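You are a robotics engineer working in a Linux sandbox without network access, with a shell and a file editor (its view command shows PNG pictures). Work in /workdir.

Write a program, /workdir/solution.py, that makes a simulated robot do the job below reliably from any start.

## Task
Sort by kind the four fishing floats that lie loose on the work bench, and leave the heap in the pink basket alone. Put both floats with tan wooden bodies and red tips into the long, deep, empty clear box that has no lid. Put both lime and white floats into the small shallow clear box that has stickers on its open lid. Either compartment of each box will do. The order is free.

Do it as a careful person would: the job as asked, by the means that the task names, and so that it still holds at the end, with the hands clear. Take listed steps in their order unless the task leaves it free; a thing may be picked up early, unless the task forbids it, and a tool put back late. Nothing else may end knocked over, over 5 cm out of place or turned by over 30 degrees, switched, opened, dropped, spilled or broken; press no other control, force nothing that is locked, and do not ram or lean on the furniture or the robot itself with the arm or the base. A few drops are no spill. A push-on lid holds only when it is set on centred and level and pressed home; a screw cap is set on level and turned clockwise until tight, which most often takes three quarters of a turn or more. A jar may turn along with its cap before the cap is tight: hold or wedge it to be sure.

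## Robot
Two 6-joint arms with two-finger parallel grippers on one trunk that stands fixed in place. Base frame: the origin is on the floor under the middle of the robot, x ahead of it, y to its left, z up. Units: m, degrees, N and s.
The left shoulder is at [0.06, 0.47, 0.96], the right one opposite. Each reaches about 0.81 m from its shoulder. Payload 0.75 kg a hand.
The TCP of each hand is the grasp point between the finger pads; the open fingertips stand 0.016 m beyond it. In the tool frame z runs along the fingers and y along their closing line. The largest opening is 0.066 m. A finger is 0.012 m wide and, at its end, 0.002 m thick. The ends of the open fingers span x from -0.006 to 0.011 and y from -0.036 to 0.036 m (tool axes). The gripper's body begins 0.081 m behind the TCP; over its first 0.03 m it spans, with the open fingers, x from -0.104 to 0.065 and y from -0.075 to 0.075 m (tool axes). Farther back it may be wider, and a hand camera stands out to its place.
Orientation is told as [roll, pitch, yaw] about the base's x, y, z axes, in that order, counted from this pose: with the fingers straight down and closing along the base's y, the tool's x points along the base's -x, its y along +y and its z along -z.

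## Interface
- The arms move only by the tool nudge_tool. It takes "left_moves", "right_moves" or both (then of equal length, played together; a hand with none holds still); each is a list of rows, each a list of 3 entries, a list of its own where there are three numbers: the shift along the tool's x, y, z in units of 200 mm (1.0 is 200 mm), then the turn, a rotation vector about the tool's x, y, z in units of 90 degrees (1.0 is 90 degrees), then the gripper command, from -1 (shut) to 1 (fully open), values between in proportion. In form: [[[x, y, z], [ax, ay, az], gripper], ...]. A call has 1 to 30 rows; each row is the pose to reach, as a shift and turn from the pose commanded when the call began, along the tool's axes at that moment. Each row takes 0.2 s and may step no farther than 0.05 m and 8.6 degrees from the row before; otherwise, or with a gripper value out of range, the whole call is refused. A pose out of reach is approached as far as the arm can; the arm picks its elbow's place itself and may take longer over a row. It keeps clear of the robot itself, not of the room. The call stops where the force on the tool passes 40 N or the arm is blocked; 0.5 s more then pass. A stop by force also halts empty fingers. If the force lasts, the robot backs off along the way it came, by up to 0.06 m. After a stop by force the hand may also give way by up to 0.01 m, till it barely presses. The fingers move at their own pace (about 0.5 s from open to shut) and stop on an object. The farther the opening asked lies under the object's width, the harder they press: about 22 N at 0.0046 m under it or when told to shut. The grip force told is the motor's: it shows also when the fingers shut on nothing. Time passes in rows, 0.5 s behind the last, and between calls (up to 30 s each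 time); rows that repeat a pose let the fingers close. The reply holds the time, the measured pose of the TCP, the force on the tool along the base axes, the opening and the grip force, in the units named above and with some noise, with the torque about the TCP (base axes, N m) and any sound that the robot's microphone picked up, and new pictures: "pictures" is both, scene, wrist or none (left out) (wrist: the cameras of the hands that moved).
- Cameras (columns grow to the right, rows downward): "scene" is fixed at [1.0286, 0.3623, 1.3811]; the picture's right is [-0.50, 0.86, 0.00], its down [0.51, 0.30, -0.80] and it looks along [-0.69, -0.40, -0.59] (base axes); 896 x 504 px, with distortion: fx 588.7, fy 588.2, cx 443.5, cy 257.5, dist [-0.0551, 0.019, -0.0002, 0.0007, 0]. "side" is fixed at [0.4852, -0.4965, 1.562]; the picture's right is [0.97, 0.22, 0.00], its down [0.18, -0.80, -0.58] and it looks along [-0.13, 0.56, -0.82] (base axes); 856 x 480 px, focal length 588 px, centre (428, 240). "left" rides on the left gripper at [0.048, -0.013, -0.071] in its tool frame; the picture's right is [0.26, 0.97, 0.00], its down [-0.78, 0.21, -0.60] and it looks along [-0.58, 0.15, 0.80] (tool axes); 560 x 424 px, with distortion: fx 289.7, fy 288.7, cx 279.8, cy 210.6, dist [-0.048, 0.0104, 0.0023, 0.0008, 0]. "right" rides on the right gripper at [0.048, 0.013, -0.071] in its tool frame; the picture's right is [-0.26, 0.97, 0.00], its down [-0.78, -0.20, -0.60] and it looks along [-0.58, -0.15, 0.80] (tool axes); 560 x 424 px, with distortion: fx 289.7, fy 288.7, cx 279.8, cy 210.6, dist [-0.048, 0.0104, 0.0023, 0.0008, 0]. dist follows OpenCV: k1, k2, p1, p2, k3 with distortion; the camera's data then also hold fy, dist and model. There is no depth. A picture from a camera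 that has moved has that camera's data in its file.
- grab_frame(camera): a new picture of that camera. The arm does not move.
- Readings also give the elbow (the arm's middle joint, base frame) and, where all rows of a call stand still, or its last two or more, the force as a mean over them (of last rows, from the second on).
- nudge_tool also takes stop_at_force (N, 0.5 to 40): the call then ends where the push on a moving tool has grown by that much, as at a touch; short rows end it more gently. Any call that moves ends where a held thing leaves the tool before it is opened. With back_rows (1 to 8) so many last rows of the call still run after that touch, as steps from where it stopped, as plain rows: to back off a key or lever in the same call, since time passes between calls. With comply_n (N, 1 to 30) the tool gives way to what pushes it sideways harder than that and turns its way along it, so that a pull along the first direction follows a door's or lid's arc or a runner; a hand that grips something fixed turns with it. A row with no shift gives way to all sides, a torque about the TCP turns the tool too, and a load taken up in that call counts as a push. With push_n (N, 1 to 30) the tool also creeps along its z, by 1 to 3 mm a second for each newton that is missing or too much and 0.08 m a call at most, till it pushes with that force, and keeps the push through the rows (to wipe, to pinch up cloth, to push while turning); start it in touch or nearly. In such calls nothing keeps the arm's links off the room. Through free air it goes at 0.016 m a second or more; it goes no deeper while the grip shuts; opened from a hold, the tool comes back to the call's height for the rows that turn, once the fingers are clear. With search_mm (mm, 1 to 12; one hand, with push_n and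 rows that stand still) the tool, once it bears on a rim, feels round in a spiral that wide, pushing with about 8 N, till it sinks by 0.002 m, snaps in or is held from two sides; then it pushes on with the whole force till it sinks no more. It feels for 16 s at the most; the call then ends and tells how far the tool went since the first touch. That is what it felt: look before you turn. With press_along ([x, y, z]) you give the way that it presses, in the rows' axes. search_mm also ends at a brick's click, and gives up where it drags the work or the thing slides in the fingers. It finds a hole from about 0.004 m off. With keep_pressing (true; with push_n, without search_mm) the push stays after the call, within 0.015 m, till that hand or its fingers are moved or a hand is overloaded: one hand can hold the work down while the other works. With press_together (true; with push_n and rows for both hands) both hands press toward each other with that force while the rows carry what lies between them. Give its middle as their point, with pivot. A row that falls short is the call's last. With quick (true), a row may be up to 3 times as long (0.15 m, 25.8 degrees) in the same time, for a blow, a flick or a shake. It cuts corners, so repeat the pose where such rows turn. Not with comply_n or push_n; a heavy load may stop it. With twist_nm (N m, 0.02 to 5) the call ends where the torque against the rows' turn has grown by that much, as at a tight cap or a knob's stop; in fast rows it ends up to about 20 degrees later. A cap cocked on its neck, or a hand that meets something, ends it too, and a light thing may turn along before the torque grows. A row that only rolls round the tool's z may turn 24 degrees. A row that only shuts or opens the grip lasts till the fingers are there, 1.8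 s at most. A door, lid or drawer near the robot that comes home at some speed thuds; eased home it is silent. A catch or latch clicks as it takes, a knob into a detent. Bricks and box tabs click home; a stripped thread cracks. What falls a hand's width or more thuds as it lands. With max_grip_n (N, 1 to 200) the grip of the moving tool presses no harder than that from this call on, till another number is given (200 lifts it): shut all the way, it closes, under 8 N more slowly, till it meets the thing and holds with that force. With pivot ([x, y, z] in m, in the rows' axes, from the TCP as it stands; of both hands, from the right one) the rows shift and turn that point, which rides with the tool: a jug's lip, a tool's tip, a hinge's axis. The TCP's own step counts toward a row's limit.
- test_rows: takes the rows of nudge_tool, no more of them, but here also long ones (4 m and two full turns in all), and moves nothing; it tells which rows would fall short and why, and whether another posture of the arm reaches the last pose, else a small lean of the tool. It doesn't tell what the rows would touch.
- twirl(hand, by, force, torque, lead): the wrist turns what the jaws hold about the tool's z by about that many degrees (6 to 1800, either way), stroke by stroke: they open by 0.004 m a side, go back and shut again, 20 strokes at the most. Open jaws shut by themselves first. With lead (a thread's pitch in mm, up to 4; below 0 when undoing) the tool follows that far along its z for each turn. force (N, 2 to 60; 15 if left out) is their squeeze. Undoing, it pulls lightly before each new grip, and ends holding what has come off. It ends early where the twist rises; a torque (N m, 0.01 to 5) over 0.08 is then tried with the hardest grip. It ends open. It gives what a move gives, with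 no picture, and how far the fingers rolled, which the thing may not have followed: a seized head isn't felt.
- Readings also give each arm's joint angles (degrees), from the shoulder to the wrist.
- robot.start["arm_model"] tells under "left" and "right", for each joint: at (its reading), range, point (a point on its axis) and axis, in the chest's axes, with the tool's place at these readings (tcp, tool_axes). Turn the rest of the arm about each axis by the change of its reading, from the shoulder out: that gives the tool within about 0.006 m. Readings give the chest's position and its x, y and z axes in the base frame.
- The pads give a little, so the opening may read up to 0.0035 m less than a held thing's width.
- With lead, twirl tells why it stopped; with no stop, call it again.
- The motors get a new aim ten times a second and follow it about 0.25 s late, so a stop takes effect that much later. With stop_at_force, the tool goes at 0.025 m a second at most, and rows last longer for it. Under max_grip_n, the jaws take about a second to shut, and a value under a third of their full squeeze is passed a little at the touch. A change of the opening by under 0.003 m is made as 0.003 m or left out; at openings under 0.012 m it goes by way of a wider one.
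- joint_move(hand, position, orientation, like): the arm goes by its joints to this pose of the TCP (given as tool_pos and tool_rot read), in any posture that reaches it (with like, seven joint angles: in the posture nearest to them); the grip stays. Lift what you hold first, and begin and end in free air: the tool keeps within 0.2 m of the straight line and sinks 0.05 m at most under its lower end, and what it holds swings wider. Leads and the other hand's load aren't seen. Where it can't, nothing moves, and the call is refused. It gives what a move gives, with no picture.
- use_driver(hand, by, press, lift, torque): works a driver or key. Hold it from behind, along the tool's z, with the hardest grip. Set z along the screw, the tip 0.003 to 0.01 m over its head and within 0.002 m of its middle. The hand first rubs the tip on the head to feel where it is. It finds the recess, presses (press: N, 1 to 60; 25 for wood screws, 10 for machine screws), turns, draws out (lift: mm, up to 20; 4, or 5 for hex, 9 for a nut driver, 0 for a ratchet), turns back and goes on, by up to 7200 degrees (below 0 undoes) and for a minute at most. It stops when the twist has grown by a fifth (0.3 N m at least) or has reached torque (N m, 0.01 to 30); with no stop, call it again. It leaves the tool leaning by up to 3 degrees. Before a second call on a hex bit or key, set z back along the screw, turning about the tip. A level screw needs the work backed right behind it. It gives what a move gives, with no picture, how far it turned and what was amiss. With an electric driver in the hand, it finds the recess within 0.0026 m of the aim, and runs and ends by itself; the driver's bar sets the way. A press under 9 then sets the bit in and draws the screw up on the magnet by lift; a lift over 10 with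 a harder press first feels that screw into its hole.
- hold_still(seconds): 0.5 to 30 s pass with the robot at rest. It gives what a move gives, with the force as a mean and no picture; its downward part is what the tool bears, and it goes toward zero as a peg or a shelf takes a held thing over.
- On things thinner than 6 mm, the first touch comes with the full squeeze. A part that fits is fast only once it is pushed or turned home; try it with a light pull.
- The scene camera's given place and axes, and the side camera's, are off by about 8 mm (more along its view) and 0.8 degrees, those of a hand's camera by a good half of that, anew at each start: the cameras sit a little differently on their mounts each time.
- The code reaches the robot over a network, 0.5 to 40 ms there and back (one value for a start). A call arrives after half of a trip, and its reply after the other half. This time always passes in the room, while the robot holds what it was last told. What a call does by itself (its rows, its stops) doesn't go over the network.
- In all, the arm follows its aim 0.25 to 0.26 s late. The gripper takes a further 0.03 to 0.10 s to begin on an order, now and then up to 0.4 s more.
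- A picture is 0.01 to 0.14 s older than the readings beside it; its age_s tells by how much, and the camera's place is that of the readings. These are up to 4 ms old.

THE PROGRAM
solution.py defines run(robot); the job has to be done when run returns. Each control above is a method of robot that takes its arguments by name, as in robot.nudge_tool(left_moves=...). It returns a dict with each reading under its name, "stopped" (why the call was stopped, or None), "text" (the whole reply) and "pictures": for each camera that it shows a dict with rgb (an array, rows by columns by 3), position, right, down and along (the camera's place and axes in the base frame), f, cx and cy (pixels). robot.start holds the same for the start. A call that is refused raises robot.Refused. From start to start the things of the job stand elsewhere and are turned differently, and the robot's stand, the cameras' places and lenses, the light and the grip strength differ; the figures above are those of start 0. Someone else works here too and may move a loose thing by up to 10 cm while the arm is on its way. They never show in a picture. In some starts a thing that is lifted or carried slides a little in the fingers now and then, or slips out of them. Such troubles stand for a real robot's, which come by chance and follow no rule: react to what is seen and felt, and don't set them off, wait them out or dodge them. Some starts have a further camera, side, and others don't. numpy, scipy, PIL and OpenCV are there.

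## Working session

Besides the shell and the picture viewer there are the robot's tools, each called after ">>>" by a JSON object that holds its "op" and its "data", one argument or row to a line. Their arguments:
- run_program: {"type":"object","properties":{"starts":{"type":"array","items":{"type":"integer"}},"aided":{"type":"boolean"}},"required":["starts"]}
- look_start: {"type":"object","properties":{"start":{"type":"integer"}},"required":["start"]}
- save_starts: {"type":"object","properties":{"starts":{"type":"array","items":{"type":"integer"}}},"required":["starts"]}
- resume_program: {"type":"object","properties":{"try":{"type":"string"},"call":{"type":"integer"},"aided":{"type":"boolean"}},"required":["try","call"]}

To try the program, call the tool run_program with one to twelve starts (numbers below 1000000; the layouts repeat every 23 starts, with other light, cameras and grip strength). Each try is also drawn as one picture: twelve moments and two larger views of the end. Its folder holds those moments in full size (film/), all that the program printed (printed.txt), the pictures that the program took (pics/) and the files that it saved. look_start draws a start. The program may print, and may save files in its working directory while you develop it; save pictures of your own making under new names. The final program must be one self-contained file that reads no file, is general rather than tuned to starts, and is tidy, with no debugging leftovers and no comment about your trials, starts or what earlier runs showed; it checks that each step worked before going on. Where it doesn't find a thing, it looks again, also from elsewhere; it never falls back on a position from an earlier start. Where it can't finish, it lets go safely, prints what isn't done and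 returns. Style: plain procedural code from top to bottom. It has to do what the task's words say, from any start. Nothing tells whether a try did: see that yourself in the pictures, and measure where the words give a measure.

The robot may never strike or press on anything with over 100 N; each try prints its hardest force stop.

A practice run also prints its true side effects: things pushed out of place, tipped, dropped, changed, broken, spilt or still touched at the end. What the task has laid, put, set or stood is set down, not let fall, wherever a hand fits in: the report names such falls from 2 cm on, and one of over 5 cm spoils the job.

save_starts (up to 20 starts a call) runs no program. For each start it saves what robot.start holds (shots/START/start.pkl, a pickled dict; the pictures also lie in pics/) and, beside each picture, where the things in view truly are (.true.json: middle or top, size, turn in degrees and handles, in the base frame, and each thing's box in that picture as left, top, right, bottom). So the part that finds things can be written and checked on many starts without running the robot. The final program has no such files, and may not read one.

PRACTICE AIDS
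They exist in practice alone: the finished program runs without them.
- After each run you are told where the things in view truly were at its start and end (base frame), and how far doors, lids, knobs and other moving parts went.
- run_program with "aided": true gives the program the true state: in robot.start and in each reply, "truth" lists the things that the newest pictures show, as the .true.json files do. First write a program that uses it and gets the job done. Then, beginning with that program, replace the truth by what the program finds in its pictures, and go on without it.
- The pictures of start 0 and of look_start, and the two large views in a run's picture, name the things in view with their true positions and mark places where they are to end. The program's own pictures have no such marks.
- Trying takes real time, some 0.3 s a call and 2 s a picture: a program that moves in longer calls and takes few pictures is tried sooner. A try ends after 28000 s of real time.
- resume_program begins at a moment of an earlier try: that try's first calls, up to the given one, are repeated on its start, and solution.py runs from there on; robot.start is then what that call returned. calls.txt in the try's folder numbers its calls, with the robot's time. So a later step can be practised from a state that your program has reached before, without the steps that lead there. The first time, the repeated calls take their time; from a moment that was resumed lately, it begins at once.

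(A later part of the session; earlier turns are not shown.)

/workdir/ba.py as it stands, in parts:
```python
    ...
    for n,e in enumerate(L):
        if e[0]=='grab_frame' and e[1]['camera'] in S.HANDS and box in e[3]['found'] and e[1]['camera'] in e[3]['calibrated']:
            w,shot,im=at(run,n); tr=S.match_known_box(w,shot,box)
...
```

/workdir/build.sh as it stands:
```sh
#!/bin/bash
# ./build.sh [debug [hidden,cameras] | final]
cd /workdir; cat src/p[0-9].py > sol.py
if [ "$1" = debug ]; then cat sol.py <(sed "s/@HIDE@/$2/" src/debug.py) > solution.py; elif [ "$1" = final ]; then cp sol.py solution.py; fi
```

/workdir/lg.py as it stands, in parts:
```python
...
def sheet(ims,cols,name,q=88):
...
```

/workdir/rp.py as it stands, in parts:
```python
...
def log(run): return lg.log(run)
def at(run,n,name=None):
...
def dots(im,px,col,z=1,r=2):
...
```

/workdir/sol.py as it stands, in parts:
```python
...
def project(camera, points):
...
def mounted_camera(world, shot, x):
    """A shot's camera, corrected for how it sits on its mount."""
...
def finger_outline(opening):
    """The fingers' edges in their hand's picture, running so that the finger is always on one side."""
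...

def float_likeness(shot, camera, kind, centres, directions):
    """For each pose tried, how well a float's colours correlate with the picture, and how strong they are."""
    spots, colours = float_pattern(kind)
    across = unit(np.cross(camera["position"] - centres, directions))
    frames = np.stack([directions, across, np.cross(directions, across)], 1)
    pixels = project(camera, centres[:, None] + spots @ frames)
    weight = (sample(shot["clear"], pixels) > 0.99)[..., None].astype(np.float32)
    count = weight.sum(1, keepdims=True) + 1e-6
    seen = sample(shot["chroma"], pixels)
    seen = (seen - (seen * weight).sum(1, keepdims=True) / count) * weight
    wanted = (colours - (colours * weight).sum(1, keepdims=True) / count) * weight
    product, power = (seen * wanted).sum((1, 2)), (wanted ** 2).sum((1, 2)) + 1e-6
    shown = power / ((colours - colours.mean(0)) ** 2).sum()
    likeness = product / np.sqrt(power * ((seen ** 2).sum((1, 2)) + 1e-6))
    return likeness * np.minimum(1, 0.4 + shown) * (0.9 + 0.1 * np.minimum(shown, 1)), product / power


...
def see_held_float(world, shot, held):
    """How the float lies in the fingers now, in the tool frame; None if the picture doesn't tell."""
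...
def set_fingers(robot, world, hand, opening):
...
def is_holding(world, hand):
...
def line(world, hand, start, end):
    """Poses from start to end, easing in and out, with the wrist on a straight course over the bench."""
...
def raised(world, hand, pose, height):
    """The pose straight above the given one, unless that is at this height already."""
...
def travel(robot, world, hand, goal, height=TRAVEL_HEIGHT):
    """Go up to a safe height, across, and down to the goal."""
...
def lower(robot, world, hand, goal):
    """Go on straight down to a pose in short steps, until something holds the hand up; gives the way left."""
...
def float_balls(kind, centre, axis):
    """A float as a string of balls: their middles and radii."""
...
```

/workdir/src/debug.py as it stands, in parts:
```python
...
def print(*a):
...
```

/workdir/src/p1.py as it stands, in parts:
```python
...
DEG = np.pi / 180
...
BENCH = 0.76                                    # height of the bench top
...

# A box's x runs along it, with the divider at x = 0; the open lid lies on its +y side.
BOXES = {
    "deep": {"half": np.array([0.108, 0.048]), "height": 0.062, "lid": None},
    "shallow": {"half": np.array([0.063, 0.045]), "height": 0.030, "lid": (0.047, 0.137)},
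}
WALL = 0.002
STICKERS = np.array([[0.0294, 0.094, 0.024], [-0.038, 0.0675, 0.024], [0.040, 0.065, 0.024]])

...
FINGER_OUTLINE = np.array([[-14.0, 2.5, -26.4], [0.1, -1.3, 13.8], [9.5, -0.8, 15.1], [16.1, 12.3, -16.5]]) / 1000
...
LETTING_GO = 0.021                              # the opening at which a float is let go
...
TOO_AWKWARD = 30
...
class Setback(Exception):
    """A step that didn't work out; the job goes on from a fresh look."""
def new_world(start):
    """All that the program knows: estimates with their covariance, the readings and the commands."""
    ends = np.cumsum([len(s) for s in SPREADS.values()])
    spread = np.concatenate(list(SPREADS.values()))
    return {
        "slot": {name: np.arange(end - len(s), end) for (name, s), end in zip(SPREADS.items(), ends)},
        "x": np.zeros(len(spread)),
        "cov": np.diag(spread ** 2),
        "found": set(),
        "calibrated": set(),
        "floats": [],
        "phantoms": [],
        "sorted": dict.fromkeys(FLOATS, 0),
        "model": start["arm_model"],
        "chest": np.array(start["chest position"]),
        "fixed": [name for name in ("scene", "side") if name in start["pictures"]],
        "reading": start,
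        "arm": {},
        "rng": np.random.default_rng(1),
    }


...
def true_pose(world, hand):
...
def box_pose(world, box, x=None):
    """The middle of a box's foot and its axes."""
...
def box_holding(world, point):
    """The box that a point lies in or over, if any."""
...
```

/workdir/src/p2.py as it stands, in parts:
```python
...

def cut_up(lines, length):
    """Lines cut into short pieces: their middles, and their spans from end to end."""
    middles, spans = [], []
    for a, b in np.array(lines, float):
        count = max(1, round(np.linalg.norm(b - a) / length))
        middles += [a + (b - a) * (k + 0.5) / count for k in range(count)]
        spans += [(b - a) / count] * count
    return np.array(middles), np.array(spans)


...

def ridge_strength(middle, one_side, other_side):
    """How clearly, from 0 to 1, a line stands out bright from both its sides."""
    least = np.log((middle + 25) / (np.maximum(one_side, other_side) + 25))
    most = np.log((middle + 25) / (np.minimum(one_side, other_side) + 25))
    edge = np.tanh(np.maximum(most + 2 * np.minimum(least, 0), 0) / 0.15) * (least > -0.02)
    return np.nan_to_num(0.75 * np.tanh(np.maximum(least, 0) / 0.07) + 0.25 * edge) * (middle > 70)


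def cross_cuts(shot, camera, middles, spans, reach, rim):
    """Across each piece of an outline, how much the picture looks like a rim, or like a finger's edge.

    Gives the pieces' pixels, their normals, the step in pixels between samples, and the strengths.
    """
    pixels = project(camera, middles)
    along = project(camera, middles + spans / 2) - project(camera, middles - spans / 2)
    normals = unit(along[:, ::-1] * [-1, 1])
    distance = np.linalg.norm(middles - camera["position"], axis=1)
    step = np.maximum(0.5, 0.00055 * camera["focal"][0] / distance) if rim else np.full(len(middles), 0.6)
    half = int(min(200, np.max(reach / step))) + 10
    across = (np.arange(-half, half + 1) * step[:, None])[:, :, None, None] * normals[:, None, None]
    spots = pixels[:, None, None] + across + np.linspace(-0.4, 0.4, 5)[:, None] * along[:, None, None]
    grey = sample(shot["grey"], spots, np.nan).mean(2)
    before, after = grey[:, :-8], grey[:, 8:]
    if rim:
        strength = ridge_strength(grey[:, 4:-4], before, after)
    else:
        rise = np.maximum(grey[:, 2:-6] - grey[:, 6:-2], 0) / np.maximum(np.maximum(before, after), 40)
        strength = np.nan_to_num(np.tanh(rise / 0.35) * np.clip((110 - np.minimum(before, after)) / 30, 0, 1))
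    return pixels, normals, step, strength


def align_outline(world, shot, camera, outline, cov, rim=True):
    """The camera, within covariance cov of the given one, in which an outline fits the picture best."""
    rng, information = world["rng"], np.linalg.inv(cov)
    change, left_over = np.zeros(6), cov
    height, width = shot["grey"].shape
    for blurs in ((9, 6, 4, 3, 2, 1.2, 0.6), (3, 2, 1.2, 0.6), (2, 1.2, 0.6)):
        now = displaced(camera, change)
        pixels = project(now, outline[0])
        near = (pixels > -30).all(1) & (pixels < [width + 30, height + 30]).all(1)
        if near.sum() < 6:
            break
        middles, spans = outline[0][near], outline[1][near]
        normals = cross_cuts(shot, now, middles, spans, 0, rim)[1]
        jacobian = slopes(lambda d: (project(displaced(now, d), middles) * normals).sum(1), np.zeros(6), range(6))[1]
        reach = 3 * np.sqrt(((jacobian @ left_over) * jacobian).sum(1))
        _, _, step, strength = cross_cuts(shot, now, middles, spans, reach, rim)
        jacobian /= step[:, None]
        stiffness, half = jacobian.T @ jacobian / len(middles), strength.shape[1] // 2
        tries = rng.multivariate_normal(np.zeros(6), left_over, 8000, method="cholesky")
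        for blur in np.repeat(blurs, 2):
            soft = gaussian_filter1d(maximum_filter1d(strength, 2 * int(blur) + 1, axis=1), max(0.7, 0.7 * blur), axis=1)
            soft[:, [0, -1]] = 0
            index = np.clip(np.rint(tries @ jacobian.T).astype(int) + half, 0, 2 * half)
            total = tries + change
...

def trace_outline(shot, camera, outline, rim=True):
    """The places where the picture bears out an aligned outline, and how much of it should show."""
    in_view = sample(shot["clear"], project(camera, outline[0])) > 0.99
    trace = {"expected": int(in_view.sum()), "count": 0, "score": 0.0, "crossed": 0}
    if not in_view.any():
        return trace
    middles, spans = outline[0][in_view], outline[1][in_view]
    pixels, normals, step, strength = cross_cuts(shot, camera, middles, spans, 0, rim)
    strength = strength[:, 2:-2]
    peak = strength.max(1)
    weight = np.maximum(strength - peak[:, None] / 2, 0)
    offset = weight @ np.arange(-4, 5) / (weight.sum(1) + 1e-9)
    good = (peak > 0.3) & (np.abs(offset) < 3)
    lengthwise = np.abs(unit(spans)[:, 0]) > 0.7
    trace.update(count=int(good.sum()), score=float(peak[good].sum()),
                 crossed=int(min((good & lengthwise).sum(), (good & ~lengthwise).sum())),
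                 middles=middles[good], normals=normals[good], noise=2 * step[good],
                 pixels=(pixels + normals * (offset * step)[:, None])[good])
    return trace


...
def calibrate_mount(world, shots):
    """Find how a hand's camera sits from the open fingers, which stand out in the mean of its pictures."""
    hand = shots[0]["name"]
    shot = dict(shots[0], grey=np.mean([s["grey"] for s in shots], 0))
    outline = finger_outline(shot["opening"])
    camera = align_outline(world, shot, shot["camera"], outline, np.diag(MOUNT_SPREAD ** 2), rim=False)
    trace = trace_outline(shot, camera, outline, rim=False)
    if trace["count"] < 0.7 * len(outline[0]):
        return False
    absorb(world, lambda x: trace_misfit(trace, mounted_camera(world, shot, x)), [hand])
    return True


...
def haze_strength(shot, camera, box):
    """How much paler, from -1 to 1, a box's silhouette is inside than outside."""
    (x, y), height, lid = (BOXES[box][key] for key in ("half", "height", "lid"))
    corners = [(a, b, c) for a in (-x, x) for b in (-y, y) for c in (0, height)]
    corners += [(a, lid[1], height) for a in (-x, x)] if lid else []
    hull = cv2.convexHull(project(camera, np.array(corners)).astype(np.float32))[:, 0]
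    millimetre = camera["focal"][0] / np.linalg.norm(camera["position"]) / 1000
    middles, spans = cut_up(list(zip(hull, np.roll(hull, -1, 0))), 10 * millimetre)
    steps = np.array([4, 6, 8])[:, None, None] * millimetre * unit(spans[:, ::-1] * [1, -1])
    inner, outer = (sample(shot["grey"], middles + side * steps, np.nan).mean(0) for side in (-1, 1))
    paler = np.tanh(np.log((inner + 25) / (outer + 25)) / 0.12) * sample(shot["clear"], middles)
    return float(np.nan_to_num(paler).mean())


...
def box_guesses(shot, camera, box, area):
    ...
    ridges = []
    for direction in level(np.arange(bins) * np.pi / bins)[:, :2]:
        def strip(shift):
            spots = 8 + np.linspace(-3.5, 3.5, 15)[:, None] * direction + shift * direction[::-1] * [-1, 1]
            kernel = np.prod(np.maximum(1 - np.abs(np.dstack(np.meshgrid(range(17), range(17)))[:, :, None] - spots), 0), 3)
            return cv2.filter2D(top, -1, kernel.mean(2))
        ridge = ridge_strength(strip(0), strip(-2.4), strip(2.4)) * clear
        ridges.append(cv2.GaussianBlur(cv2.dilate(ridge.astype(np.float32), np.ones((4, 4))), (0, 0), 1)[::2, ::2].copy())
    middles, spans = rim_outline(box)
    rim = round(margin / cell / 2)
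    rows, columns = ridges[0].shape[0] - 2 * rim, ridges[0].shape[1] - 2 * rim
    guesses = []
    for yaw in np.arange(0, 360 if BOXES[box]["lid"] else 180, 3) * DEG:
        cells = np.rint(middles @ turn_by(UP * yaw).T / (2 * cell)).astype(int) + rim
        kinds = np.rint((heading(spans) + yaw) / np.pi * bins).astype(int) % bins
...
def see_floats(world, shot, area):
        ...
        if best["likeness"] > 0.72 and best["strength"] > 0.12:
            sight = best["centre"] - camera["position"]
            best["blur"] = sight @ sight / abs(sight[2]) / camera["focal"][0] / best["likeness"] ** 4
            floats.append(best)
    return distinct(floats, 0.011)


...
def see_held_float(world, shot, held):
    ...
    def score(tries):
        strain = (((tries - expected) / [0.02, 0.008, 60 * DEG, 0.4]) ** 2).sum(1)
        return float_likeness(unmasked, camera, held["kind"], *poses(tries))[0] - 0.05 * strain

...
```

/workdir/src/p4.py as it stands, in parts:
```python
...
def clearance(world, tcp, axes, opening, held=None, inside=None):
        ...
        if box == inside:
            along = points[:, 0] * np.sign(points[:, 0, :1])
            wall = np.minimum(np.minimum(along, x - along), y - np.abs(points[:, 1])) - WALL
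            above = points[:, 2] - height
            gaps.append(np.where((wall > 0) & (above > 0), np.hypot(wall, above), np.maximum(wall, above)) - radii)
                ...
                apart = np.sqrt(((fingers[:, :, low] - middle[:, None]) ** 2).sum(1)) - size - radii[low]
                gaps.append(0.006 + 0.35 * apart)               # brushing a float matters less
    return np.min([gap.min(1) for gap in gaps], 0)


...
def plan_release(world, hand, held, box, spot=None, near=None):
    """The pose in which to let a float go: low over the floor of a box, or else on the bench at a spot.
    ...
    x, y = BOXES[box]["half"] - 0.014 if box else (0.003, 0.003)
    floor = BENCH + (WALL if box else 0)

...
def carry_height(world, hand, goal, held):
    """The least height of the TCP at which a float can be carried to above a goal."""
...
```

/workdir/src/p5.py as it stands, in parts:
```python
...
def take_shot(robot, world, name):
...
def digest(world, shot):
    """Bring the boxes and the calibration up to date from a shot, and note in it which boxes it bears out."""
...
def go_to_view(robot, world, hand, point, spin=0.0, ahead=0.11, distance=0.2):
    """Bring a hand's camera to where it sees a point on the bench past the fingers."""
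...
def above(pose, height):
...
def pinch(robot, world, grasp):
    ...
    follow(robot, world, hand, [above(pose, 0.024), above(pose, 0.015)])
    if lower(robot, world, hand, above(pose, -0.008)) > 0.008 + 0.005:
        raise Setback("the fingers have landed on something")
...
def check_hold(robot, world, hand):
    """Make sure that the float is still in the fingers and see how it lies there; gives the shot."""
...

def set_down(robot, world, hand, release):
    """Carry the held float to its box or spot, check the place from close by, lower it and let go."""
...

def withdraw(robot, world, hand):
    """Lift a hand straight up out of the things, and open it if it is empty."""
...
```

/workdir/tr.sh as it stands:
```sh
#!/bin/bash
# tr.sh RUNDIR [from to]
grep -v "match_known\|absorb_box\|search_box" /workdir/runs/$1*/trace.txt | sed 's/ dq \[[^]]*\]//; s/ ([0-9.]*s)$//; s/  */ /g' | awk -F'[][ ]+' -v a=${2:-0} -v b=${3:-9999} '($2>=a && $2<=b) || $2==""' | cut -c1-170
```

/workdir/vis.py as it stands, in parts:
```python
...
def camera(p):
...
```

```bash
cd /workdir && cat > hf.py <<'EOF'
from rp import *
ims=[]
for run in sys.argv[1:]:
    L=log(run); first=None
    for n,e in enumerate(L):
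        if e[0]=='grab_frame' and e[1]['camera'] in S.HANDS and e[3]['held'][e[1]['camera']]:
            h=e[1]['camera']; held=e[3]['held'][h]
            w,shot,im=at(run,n)
            if 'likeness' not in held: first=held; ref=None
            cam=S.mounted_camera(w,shot,w['x']); un=dict(shot,clear=np.ones_like(shot['clear']))
            r=S.see_held_float(w,shot,first)
            if ref is None: ref=r
            sc=lambda q:S.float_likeness(un,cam,q['kind'],q['centre'][None],q['axis'][None])[0][0]
            print(run,n,h,held['kind'],'plan',first['centre']*1000,first['axis'],'%.2f'%sc(first),'| ref %.2f'%sc(ref),'| new',r and (r['centre']*1000,r['axis'],round(sc(r),2)))
            z=2;im=cv2.resize(im,None,fx=z,fy=z)
            m,rad=S.float_balls(r['kind'],r['centre'],r['axis'])
            for c,q in zip(m,rad):
                p=S.project(cam,c); cv2.circle(im,tuple((p*z).astype(int).tolist()),int(q*290*z/((c-cam['position'])@cam['axes'])[2]),(255,0,0),1)
            im=im[100:540,440:680].copy(); cv2.putText(im,str(n),(5,20),0,.6,(0,255,255),2); ims.append(im)
sheet(ims[:21],7,'v.jpg')
EOF
OMP_NUM_THREADS=1 python hf.py 008_start3 008_start1 | sed 's/array//g; s/np.float..//; s/  */ /g'
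```

```text
008_start3 34 right lime plan [ 4. -0. 10.2] [-1. -0. 0.03] 0.63 | ref 0.89 | new (([ 6.09, 0. , 10.98]), ([-0.99, -0.07, -0.09]), (0.89))
008_start3 36 right lime plan [ 4. -0. 10.2] [-1. -0. 0.03] 0.65 | ref 0.88 | new (([ 6.09, 0. , 10.65]), ([-0.99, -0.06, -0.1 ]), (0.88))
008_start3 65 left wooden plan [4. 0. 9.67] [1. 0. 0.01] 0.87 | ref 0.92 | new (([5.93, 0. , 6.95]), ([ 1. , 0.01, -0.09]), (0.92))
008_start3 68 left wooden plan [4. 0. 9.67] [1. 0. 0.01] 0.57 | ref 0.52 | new (([1.67, 0. , 9.56]), ([ 1. , -0.04, -0.08]), (0.8))
008_start3 102 right lime plan [4. 0. 9.68] [1. 0. 0.02] 0.87 | ref 0.93 | new (([3.25, 0. , 9.32]), ([ 1. , 0.04, -0.09]), (0.93))
008_start3 105 right lime plan [4. 0. 9.68] [1. 0. 0.02] 0.82 | ref 0.84 | new (([ 2.81, 0. , 10.49]), ([ 0.99, 0.1 , -0.04]), (0.86))
008_start3 107 right lime plan [4. 0. 9.68] [1. 0. 0.02] 0.75 | ref 0.77 | new (([2.8 , 0. , 9.79]), ([0.93, 0.03, 0.37]), (0.84))
008_start3 109 right lime plan [4. 0. 9.68] [1. 0. 0.02] 0.82 | ref 0.85 | new (([4.06, 0. , 8.37]), ([ 0.99, 0.05, -0.15]), (0.86))
008_start3 111 right lime plan [4. 0. 9.68] [1. 0. 0.02] 0.75 | ref 0.77 | new (([ 2.44, 0. , 11.01]), ([0.95, 0.03, 0.31]), (0.83))
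008_start3 113 right lime plan [4. 0. 9.68] [1. 0. 0.02] 0.82 | ref 0.85 | new (([3.67, 0. , 8.79]), ([ 0.99, 0.04, -0.12]), (0.86))
008_start3 115 right lime plan [4. 0. 9.68] [1. 0. 0.02] 0.77 | ref 0.77 | new (([2.99, 0. , 9.79]), ([0.93, 0.03, 0.37]), (0.84))
008_start3 117 right lime plan [4. 0. 9.68] [1. 0. 0.02] 0.84 | ref 0.84 | new (([3.75, 0. , 9.14]), ([ 0.99, 0.04, -0.09]), (0.86))
008_start3 147 left wooden plan [ 4. -0. 11.29] [-0.9 -0. 0.43] 0.40 | ref 0.71 | new (([ 7.01, 0. , 10.16]), ([-0.94, 0. , 0.34]), (0.71))
008_start3 149 left wooden plan [ 4. -0. 11.29] [-0.9 -0. 0.43] 0.48 | ref 0.63 | new (([ 5.02, 0. , 12.39]), ([-0.93, -0.04, 0.35]), (0.67))
008_start1 35 left wooden plan [ 4. -0. 10.79] [ 0.96 -0. -0.28] 0.53 | ref 0.89 | new (([7.21, 0. , 9.66]), ([ 0.94, -0.05, -0.34]), (0.89))
008_start1 37 left wooden plan [ 4. -0. 10.79] [ 0.96 -0. -0.28] 0.46 | ref 0.78 | new (([ 6.49, 0. , 11.81]), ([ 0.94, -0.07, -0.32]), (0.81))
008_start1 71 left wooden plan [ 4. -0. 9.84] [ 1. -0. 0.02] 0.81 | ref 0.85 | new (([4.7 , 0. , 9.99]), ([ 1. , -0.03, -0.01]), (0.85))
008_start1 74 left wooden plan [ 4. -0. 9.84] [ 1. -0. 0.02] 0.59 | ref 0.53 | new (([ 0.61, 0. , 12.5 ]), ([ 1. , -0.03, -0.02]), (0.76))
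008_start1 105 right lime plan [ 4. 0. 10.22] [ 1. -0. -0.06] 0.88 | ref 0.89 | new (([ 3.81, 0. , 11.11]), ([ 1. , 0.01, -0.07]), (0.89))
008_start1 108 right lime plan [ 4. 0. 10.22] [ 1. -0. -0.06] 0.89 | ref 0.90 | new (([ 4.2 , 0. , 11.51]), ([ 0.99, 0.02, -0.11]), (0.91))
008_start1 136 right lime plan [ 4. -0. 9.67] [ 1. -0. 0.] 0.60 | ref 0.90 | new (([ 6.78, 0. , 10.7 ]), ([ 1. , -0.02, -0.04]), (0.9))
008_start1 139 right lime plan [ 4. -0. 9.67] [ 1. -0. 0.] 0.46 | ref 0.57 | new (([ 4.76, 0. , 13.44]), ([ 0.98, -0.01, 0.2 ]), (0.67))
```

View /workdir/v.jpg

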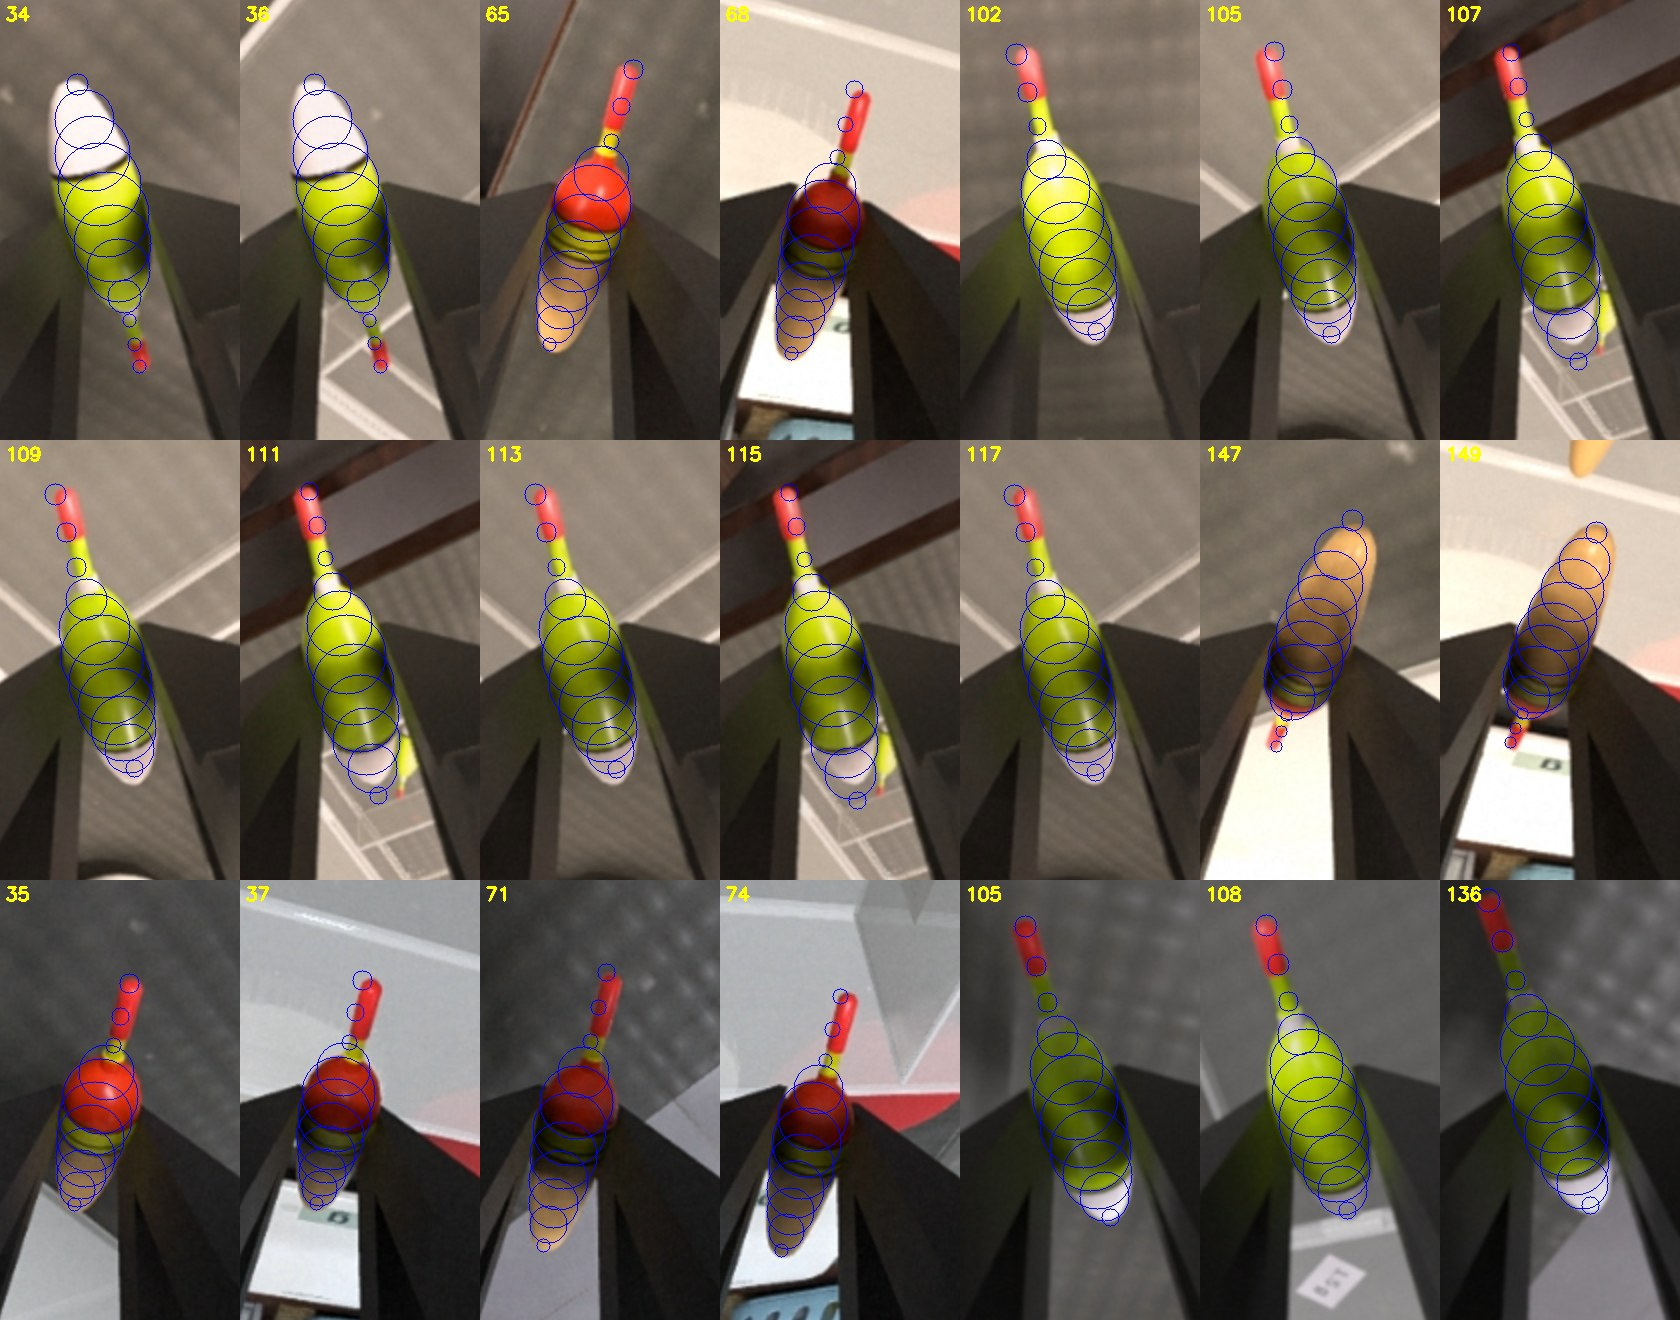

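```bash
cd /workdir && OMP_NUM_THREADS=1 python fr3.py 008_start3 | grep -E "^(65|68|102|105|147|149|56) "; OMP_NUM_THREADS=1 python fr3.py 008_start1 | grep -E "^(35|37|71|74|136|139) "; cat > t20.py <<'EOF'
from rp import *
ims=[]
for run,n in (('008_start3',65),('008_start3',68),('008_start3',147),('008_start3',149),('008_start1',71),('008_start1',74),('008_start1',136),('008_start1',139)):
    w,shot,im=at(run,n); cam=S.mounted_camera(w,shot,w['x'])
    im=(255*(im/255.)**.5).astype(np.uint8)
    dots(im,S.project(cam,S.finger_outline(shot['opening'])[0]),(0,0,255),1,1)
    for y in range(0,424,50): cv2.line(im,(0,y),(560,y),(255,255,0),1)
    ims.append(im[60:,70:490])
sheet(ims,4,'v.jpg')
EOF
OMP_NUM_THREADS=1 python t20.py
```

```text
56 left [0.03 0.12 0.34] [-0.14 -0.01  0.05] 0.124
65 left [-0.02  0.01  0.21] [-0.11 -0.04 -0.  ] 0.108
68 left [-0.42  0.27  0.2 ] [-0.05 -0.03  0.01] 0.113
102 right [-0.11  0.42 -0.4 ] [-0.05 -0.05  0.01] 0.11
105 right [ 0.    0.16 -0.46] [-0.04  0.01 -0.01] 0.114
147 left [ 0.3  -0.06  0.53] [-0.1  -0.07  0.01] 0.108
149 left [-0.15 -0.1   0.38] [-0.03 -0.06 -0.06] 0.129
35 left [-0.27  0.04  0.42] [0.03 0.02 0.06] 0.025
37 left [-0.4   0.13  0.36] [0.05 0.07 0.05] 0.054
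71 left [-0.2   0.46  0.45] [ 0.07 -0.05  0.04] 0.038
74 left [-0.34  0.24 -0.01] [0.12 0.12 0.05] 0.027
136 right [-0.14  0.06 -0.07] [ 0.09 -0.03  0.06] 0.033
139 right [-0.15  0.16  0.08] [0.1 0.  0. ] 0.021
```

View /workdir/v.jpg

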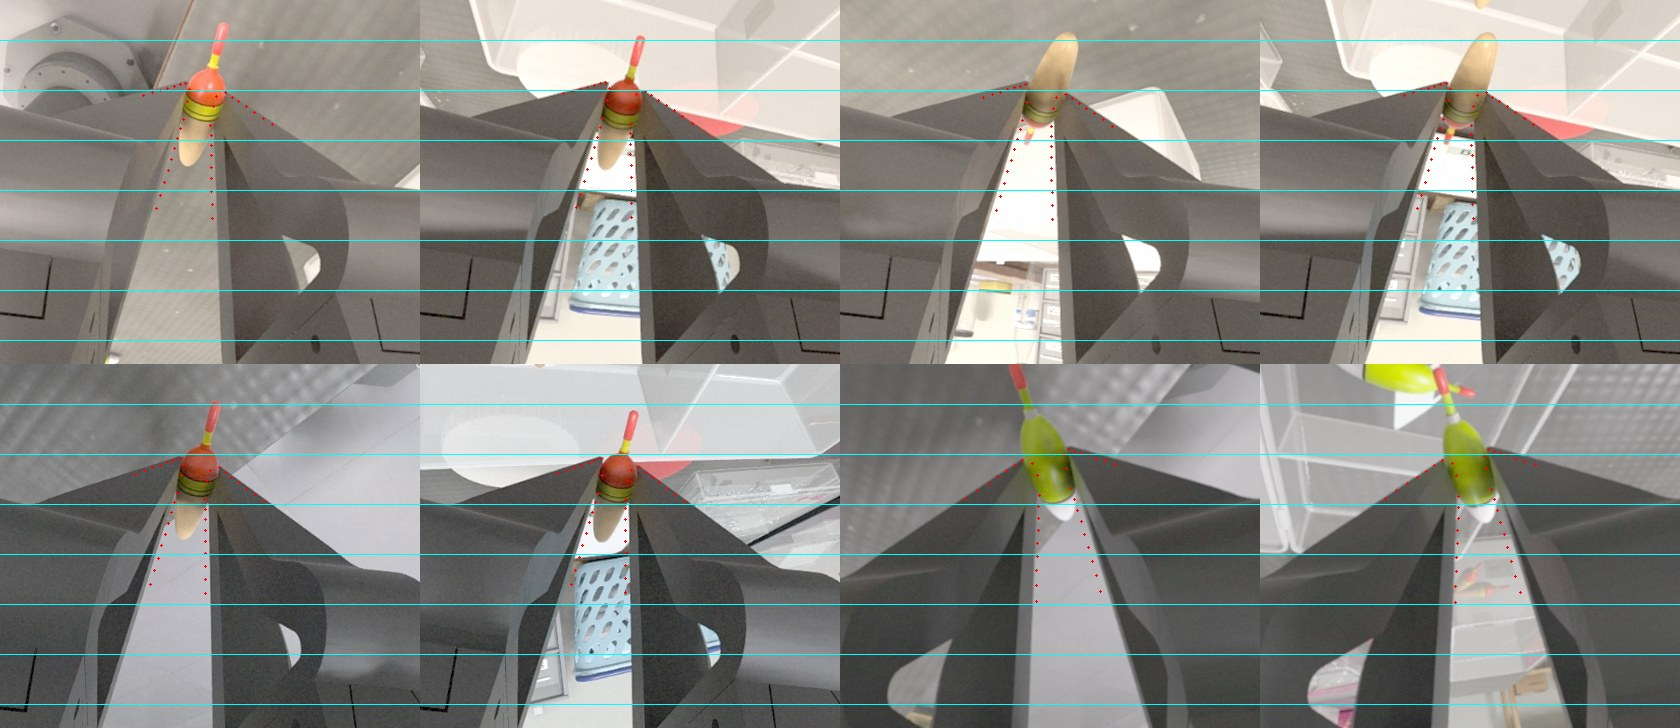

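```bash
cd /workdir && ./tr.sh 008_start3 134 166 | grep -v "see_floats s"; ./tr.sh 008_start1 30 90 | grep "lower\|deep\|plan\|held"
```

```text
[134 238.7] plan_transfer left g 3.6 [ 22. 0. -27. 34.] r 5.0 deep [ -6. -2. 30. -59. -13. 5.] fall 5
[135 248.7] drive left n21 at [623. 302. 873.] err [-0.8 2.4 -0.4] F [-12.5, 1.4, 0.4] w 0.0660
[136 248.7] see_floats left wooden [617.7 199.7 766.4] 247 L0.78 S0.6
[136 248.7] plan_grasp left g 3.4 [ 21. 0. -26. 34.]
[137 252.9] drive left n12 at [617. 202. 815.] err [-0.3 0.7 -0.9] F [-1.7, 1.8, 4.8] w 0.0341
[138 252.9] see_floats left wooden [617.2 201. 766.4] 246 L0.89 S0.9
[138 252.9] plan_grasp left g 3.4 [ 21. 0. -25. 34.]
[139 256.5] drive left n5 at [615. 202. 791.] err [-2. 0.1 -2.3] F [-10.3, 4.0, 4.8] w 0.0341
[140 257.4] drive left n1 at [620. 203. 786.] err [ 0.3 0.4 -1.1] F [7.7, -2.1, 3.0] w 0.0341
[141 258.3] drive left n1 at [620. 203. 784.] err [1. 0.4 0.8] F [-12.2, 4.8, 4.9] w 0.0341
[142 259.2] drive left n1 at [621. 202. 782.] err [1.7 0.3 1.8] F [-6.4, 1.8, 5.4] w 0.0341
[143 260.1] drive left n1 at [622. 202. 781.] err [ 2.9 -0.2 4.2] F [7.6, -3.0, 4.5] w 0.0341
[144 261.3] lower short 10.5
[145 263.6] TRUTH wooden float [0.616, 0.207, 0.766] -95.0 4
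[145 263.6] set_fingers left 0.000 -> 0.0114 12.8N z 779.7
[146 265.1] TRUTH wooden float [0.611, 0.209, 0.795] -95.0 4
[146 265.1] drive left n4 at [618. 204. 809.] err [0.2 1.4 0.6] F [32.3, -11.0, -6.9] w 0.0114
[147 265.1] see_held_float (array([ 4. , -0. , 11.3]), array([-0.9 , -0. , 0.43])) -> (array([ 6.8, 0. , 10.5]), array([-0.94, 0. , 0.34]), np.float64(0.71))
[147 265.1] plan_release r 4.7 deep [ -5. -2. 31. -58. -11. 5.] fall 7
[147 265.1] carry_height 0.860
[148 270.8] TRUTH wooden float [0.59, 0.036, 0.847] -47.0 10
[148 270.8] drive left n23 at [595. 31. 860.] err [-0.9 1. -0.5] F [-25.3, 22.7, 0.9] w 0.0114
[149 270.8] see_held_float (array([ 6.8, 0. , 10.5]), array([-0.94, 0. , 0.34])) -> (array([ 5.5, 0. , 11.8]), array([-0.94, -0. , 0.34]), np.float64(0.67))
[149 270.8] plan_release r 4.7 deep [ -6. -2. 31. -59. -13. 6.] fall 7
[150 273.5] TRUTH wooden float [0.59, 0.035, 0.841] -48.0 10
[150 273.5] drive left n4 at [595. 30. 853.] err [0.5 0.5 1.4] F [6.4, -5.7, 5.0] w 0.0114
[151 274.4] TRUTH wooden float [0.589, 0.035, 0.83] -48.0 9
[151 274.4] drive left n1 at [594. 30. 842.] err [-0.7 0.7 -1. ] F [6.4, -6.3, 4.4] w 0.0114
[152 275.3] TRUTH wooden float [0.589, 0.034, 0.822] -48.0 10
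[152 275.3] drive left n1 at [594. 29. 834.] err [-0.7 0.4 0.4] F [6.8, -5.8, 4.4] w 0.0114
[153 276.2] TRUTH wooden float [0.59, 0.034, 0.815] -48.0 10
[153 276.2] drive left n1 at [594. 29. 827.] err [0.2 0.3 2. ] F [6.2, -4.7, 5.9] w 0.0114
[154 277.2] TRUTH wooden float [0.589, 0.034, 0.805] -48.0 10
[154 277.2] drive left n1 at [594. 29. 817.] err [-0.3 -0.1 1.3] F [6.4, -5.0, 5.4] w 0.0114
[155 278.1] TRUTH wooden float [0.589, 0.034, 0.796] -48.0 10
[155 278.1] drive left n1 at [594. 29. 809.] err [-0.6 -0.3 1.6] F [7.2, -5.4, 4.6] w 0.0114
[156 279.0] TRUTH wooden float [0.588, 0.034, 0.788] -48.0 9
[156 279.0] drive left n1 at [593. 29. 801.] err [-1.2 0.2 -0.5] F [-0.8, 1.2, 5.2] w 0.0114
[157 279.9] TRUTH wooden float [0.588, 0.035, 0.781] -48.0 9
[157 279.9] drive left n1 at [592. 30. 794.] err [-1.9 0.8 -3. ] F [-13.0, 12.4, 5.5] w 0.0114
[158 280.9] TRUTH wooden float [0.588, 0.034, 0.781] -48.0 9
[158 280.9] drive left n1 at [593. 29. 794.] err [-1.4 0.4 -0.1] F [-10.7, 9.5, 4.7] w 0.0114
[159 281.9] TRUTH deep sorting box [0.623, 0.085, 0.791] -135.0 0
[159 281.9] drive left n1 at [593. 29. 794.] err [-1.1 0.3 2.7] F [-10.5, 9.0, 5.9] w 0.0114
[160 282.8] TRUTH wooden float [0.59, 0.033, 0.781] -48.0 10
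[160 282.8] TRUTH deep sorting box [0.624, 0.084, 0.791] -135.0 0
[160 282.8] TRUTH wooden float [0.598, 0.038, 0.769] 133.0 4
[160 282.8] drive left n1 at [594. 28. 793.] err [ 0.1 -0.8 5.5] F [-6.0, 5.4, 8.4] w 0.0114
[161 284.0] TRUTH wooden float [0.589, 0.034, 0.78] -48.0 10
[161 284.0] TRUTH deep sorting box [0.624, 0.083, 0.791] -135.0 0
[161 284.0] TRUTH wooden float [0.6, 0.035, 0.769] 133.0 4
[161 284.0] lower short 5.1
[162 285.3] TRUTH wooden float [0.588, 0.03, 0.769] -59.0 4
[162 285.3] TRUTH wooden float [0.602, 0.036, 0.769] 128.0 4
[162 285.3] set_fingers left 0.021 -> 0.0214 0.2N z 791.5
[163 287.9] TRUTH wooden float [0.603, 0.036, 0.769] 129.0 4
[163 287.9] drive left n9 at [593. 30. 870.] err [-1. 1.1 0.3] F [-3.7, 2.9, -7.8] w 0.0214
[164 289.2] set_fingers left 0.066 -> 0.0656 0.0N z 873.7
[165 291.7] drive left n9 at [537. 145. 945.] err [-1.3 2.6 -4.2] F [-2.7, 0.7, -9.0] w 0.0656
[166 291.7] see_floats left wooden [611.8 28.3 766.4] 129 L0.87 S0.7 | wooden [595.9 22.2 766.4] 303 L0.77 S0.6
[166 291.7] PRINT a wooden float is set down in the deep box
[ 32 74.2] lower short 9.6
[ 35 77.9] see_held_float (array([ 4. , -0. , 10.8]), array([ 0.96, -0. , -0.28])) -> (array([7.7, 0. , 8.9]), array([ 0.94, -0.04, -0.35]), np.float64(0.89))
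[ 35 77.9] plan_release r 2.7 deep [ -5. -1. 30. -58. -12. 3.] fall 4
[ 37 81.8] see_held_float (array([7.7, 0. , 8.9]), array([ 0.94, -0.04, -0.35])) -> (array([8.8, 0. , 7. ]), array([ 0.93, 0. , -0.37]), np.float64(0.82))
[ 37 81.8] plan_release r 2.7 deep [ -5. -1. 30. -57. -11. 3.] fall 5
[ 49 94.6] lower short -0.7
[ 50 96.5] TRUTH deep sorting box [0.623, 0.085, 0.791] -135.0 0
[ 54 102.9] PRINT a wooden float is set down in the deep box
[ 57 107.4] plan_transfer left g 0.2 [-1. 1. 1. 30.] r 4.8 deep [-13. 14. 32. -32. -14. 4.] fall 12
[ 60 120.4] plan_grasp left g 0.2 [-1. 1. 1. 30.]
[ 62 123.5] plan_grasp left g 0.2 [-1. 1. 1. 30.]
[ 68 130.2] lower short 8.4
[ 71 133.8] see_held_float (array([ 4. , -0. , 9.8]), array([ 1. , -0. , 0.02])) -> (array([5.6, 0. , 7.6]), array([ 1. , -0.04, -0.07]), np.float64(0.85))
[ 71 133.8] plan_release r 4.6 deep [-15. 13. 33. -33. -13. 4.] fall 11
[ 74 142.6] see_held_float (array([5.6, 0. , 7.6]), array([ 1. , -0.04, -0.07])) -> (array([ 1.3, 0. , 11.4]), array([ 1. , -0.03, -0.04]), np.float64(0.74))
[ 74 142.6] plan_release r 5.4 deep [-12. 13. 31. -37. -15. 4.] fall 11
[ 85 153.7] lower short -4.3
[ 86 155.4] TRUTH deep sorting box [0.623, 0.084, 0.791] -135.0 0
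[ 90 161.8] PRINT a wooden float is set down in the deep box
```

```bash
cd /workdir && python - <<'EOF'
p=open('src/p1.py').read()
p=p.replace('''# A box's x runs along it, with the divider at x = 0; the open lid lies on its +y side.
BOXES = {
    "deep": {"half": np.array([0.108, 0.048]), "height": 0.062, "lid": None},
    "shallow": {"half": np.array([0.063, 0.045]), "height": 0.030, "lid": (0.047, 0.137)},
}
WALL = 0.002
''','''# A box's x runs along it, with the divider across it; the open lid lies on its +y side.
BOXES = {
    "deep": {"half": np.array([0.108, 0.048]), "height": 0.062, "divider": 0.0, "lid": None},
    "shallow": {"half": np.array([0.063, 0.045]), "height": 0.030, "divider": 0.002, "lid": (0.047, 0.137)},
}
WALL = 0.002
BOX_FLOOR = 0.003
''')
open('src/p1.py','w').write(p)

p=open('src/p2.py').read()
a=p.index("def cut_up"); b=p.index("def ridge_strength")
p=p[:a]+'''def cut_up(lines, length, widths=0.0):
    """An outline: lines cut into short pieces, as their middles, their spans from end to end and their widths."""
    pieces = []
    for (a, b), width in zip(np.array(lines, float), np.broadcast_to(widths, len(lines))):
        count = max(1, round(np.linalg.norm(b - a) / length))
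        pieces += [(a + (b - a) * (k + 0.5) / count, (b - a) / count, width) for k in range(count)]
    return [np.array(part) for part in zip(*pieces)]


def rim_outline(box):
    """The top edges of a box's walls, divider and lid; at the hinge two of them run together."""
    x, y = BOXES[box]["half"] - WALL / 2
    z, divider, lid, corner = BOXES[box]["height"], BOXES[box]["divider"], BOXES[box]["lid"], 0.005
    sides = [-y, y + WALL, lid[1] - WALL / 2] if lid else [-y, y]
    lines = [((corner - x, side, z), (x - corner, side, z)) for side in sides]
    lines += [((end, y0 + corner, z), (end, y1 - corner, z)) for y0, y1 in zip(sides, sides[1:]) for end in (-x, x)]
    lines += [((divider, corner - y, z - 0.001), (divider, y - corner, z - 0.001))]
    return cut_up(lines, 0.011, [2 * WALL if lid and k == 1 else WALL for k in range(len(lines))])


def finger_outline(opening):
    """The fingers' edges in their hand's picture, running so that the finger is always on one side."""
    lines = []
    for side in (-1, 1):
        corners = ((FINGER_OUTLINE + [0, opening / 2, 0]) * [1, side, 1])[::side]
        lines += [(a + 0.07 * (b - a), b - 0.07 * (b - a)) for a, b in zip(corners, corners[1:])]
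    return cut_up(lines, 0.004)


'''+p[b:]
p=p.replace('''def cross_cuts(shot, camera, middles, spans, reach, rim):
    """Across each piece of an outline, how much the picture looks like a rim, or like a finger's edge.

    Gives the pieces' pixels, their normals, the step in pixels between samples, and the strengths.
    """
''','''def cross_cuts(shot, camera, outline, reach):
    """Across each piece of an outline, how much the picture looks like a rim or, without width, a finger's edge.

    Gives the pieces' pixels, their normals, the step in pixels between samples, and the strengths.
    """
    middles, spans, widths = outline
''')
p=p.replace('''    step = np.maximum(0.5, 0.00055 * camera["focal"][0] / distance) if rim else np.full(len(middles), 0.6)
''','''    step = np.maximum(0.5, 0.275 * widths * camera["focal"][0] / distance) if widths.any() else widths + 0.6
''')
p=p.replace("    if rim:\n        strength = ridge","    if widths.any():\n        strength = ridge")
p=p.replace("def align_outline(world, shot, camera, outline, cov, rim=True):","def align_outline(world, shot, camera, outline, cov):")
p=p.replace('''        middles, spans = outline[0][near], outline[1][near]
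        normals = cross_cuts(shot, now, middles, spans, 0, rim)[1]
''','''        pieces = [part[near] for part in outline]
        middles, normals = pieces[0], cross_cuts(shot, now, pieces, 0)[1]
''')
p=p.replace("cross_cuts(shot, now, middles, spans, reach, rim)","cross_cuts(shot, now, pieces, reach)")
p=p.replace("def trace_outline(shot, camera, outline, rim=True):","def trace_outline(shot, camera, outline):")
p=p.replace('''    middles, spans = outline[0][in_view], outline[1][in_view]
    pixels, normals, step, strength = cross_cuts(shot, camera, middles, spans, 0, rim)
''','''    middles, spans, widths = (part[in_view] for part in outline)
    pixels, normals, step, strength = cross_cuts(shot, camera, (middles, spans, widths), 0)
''')
p=p.replace(", rim=False)",")")
p=p.replace("    middles, spans = cut_up(list(zip(hull","    middles, spans, _ = cut_up(list(zip(hull")
p=p.replace("    middles, spans = rim_outline(box)\n","    middles, spans, _ = rim_outline(box)\n")
p=p.replace('''            sight = best["centre"] - camera["position"]
''','''            sight = best["centre"] - camera["position"]
            if box_holding(world, best["centre"] + sight * BOX_FLOOR / sight[2]):
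                best["centre"] = best["centre"] + sight * BOX_FLOOR / sight[2]
''')
p=p.replace("[0.02, 0.008, 60 * DEG, 0.4]","[0.02, 0.008, 20 * DEG, 0.4]")
open('src/p2.py','w').write(p)

p=open('src/p4.py').read()
p=p.replace('''            along = points[:, 0] * np.sign(points[:, 0, :1])
            wall = np.minimum(np.minimum(along, x - along), y - np.abs(points[:, 1])) - WALL
''','''            along = points[:, 0] * np.sign(points[:, 0, :1])
            wall = np.minimum(np.minimum(along - 0.001, x - along), y - np.abs(points[:, 1])) - WALL
''')
p=p.replace("gaps.append(0.006 + 0.35 * apart)               #","gaps.append(0.005 + 0.6 * apart)                #")
p=p.replace("floor = BENCH + (WALL if box else 0)","floor = BENCH + (BOX_FLOOR if box else 0)")
open('src/p4.py','w').write(p)

p=open('src/p5.py').read()
p=p.replace("> 0.008 + 0.005:","> 0.008 + 0.0065:")
a=p.index("def set_down"); b=p.index("def withdraw")
p=p[:a]+'''def confirm_box(robot, world, hand, box):
    """Make sure where a box stands, when the camera of the hand that holds a float over it can't tell."""
    for name in world["fixed"]:
        if box in digest(world, take_shot(robot, world, name))["boxes"]:
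            return
    for spin in (0, 50 * DEG):
        go_to_view(robot, world, hand, box_pose(world, box)[0], spin, ahead=0.0, distance=0.16)
        if box in digest(world, check_hold(robot, world, hand))["boxes"]:
            return
    raise Setback(f"the {box} box isn't where it was")


def set_down(robot, world, hand, release):
    """Carry the held float to its box or spot, check the place from close by, lower it and let go."""
    arm, box = world["arm"][hand], release["box"]
    release = plan_release(world, hand, arm["held"], box, release["spot"], release["choice"])
    for _ in range(3):
        height = carry_height(world, hand, release["pose"], arm["held"])
        travel(robot, world, hand, raised(world, hand, release["pose"], height), height)
        if box not in digest(world, check_hold(robot, world, hand))["boxes"] + [None]:
            confirm_box(robot, world, hand, box)
        planned, release = release, plan_release(world, hand, arm["held"], box, release["spot"], release["choice"])
        if release["cost"] > planned["cost"] + 3:
            release = min(release, plan_release(world, hand, arm["held"], box, release["spot"]), key=lambda p: p["cost"])
        if release["cost"] > 2 * TOO_AWKWARD:
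            raise Setback("the hand doesn't fit where the float is to go")
        if np.linalg.norm((release["pose"][0] - true_pose(world, hand)[0])[:2]) < 0.015:
            break
    height = max(height, carry_height(world, hand, release["pose"], arm["held"]))
    top = raised(world, hand, release["pose"], height)
    travel(robot, world, hand, above(top, -0.008), height + 0.001)
    if lower(robot, world, hand, release["pose"]) + release["fall"] > 0.024:
        raise Setback("the hand is held up on the way down")
    if not is_holding(world, hand):
        raise Setback("the float has slipped out")
    set_fingers(robot, world, hand, LETTING_GO)
    arm["held"] = None
    withdraw(robot, world, hand)


'''+p[b:]
open('src/p5.py','w').write(p)
EOF
./build.sh debug; cat t6b.py | head -40
```

```text
import pickle,numpy as np,collections
R=pickle.load(open('cand0.pkl','rb'))+pickle.load(open('cand20.pkl','rb'))
G=collections.defaultdict(list)
for r in R: G[(r['b'],r['i'],r['c'])].append(r)
for b in ('deep','shallow'):
    m=[]
    for k,v in G.items():
        if k[0]!=b: continue
        f=lambda r:r['score']
        t=max([f(r) for r in v if r['ok']],default=0); x=max([f(r) for r in v if not r['ok']],default=0)
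        m.append((round(t-x,2),k[1],k[2],round(t,2),round(x,2)))
    m.sort(); print(b,m[:7]); print(' true',sorted((x[3],x[1],x[2]) for x in m)[:8]); print(' false',sorted(x[4] for x in m)[-8:])
    print(' frac',sorted(round(max(v,key=f)['count']/max(v,key=f)['exp'],2) for k,v in G.items() if k[0]==b)[:8])
print(max(r['t'] for r in R))
```

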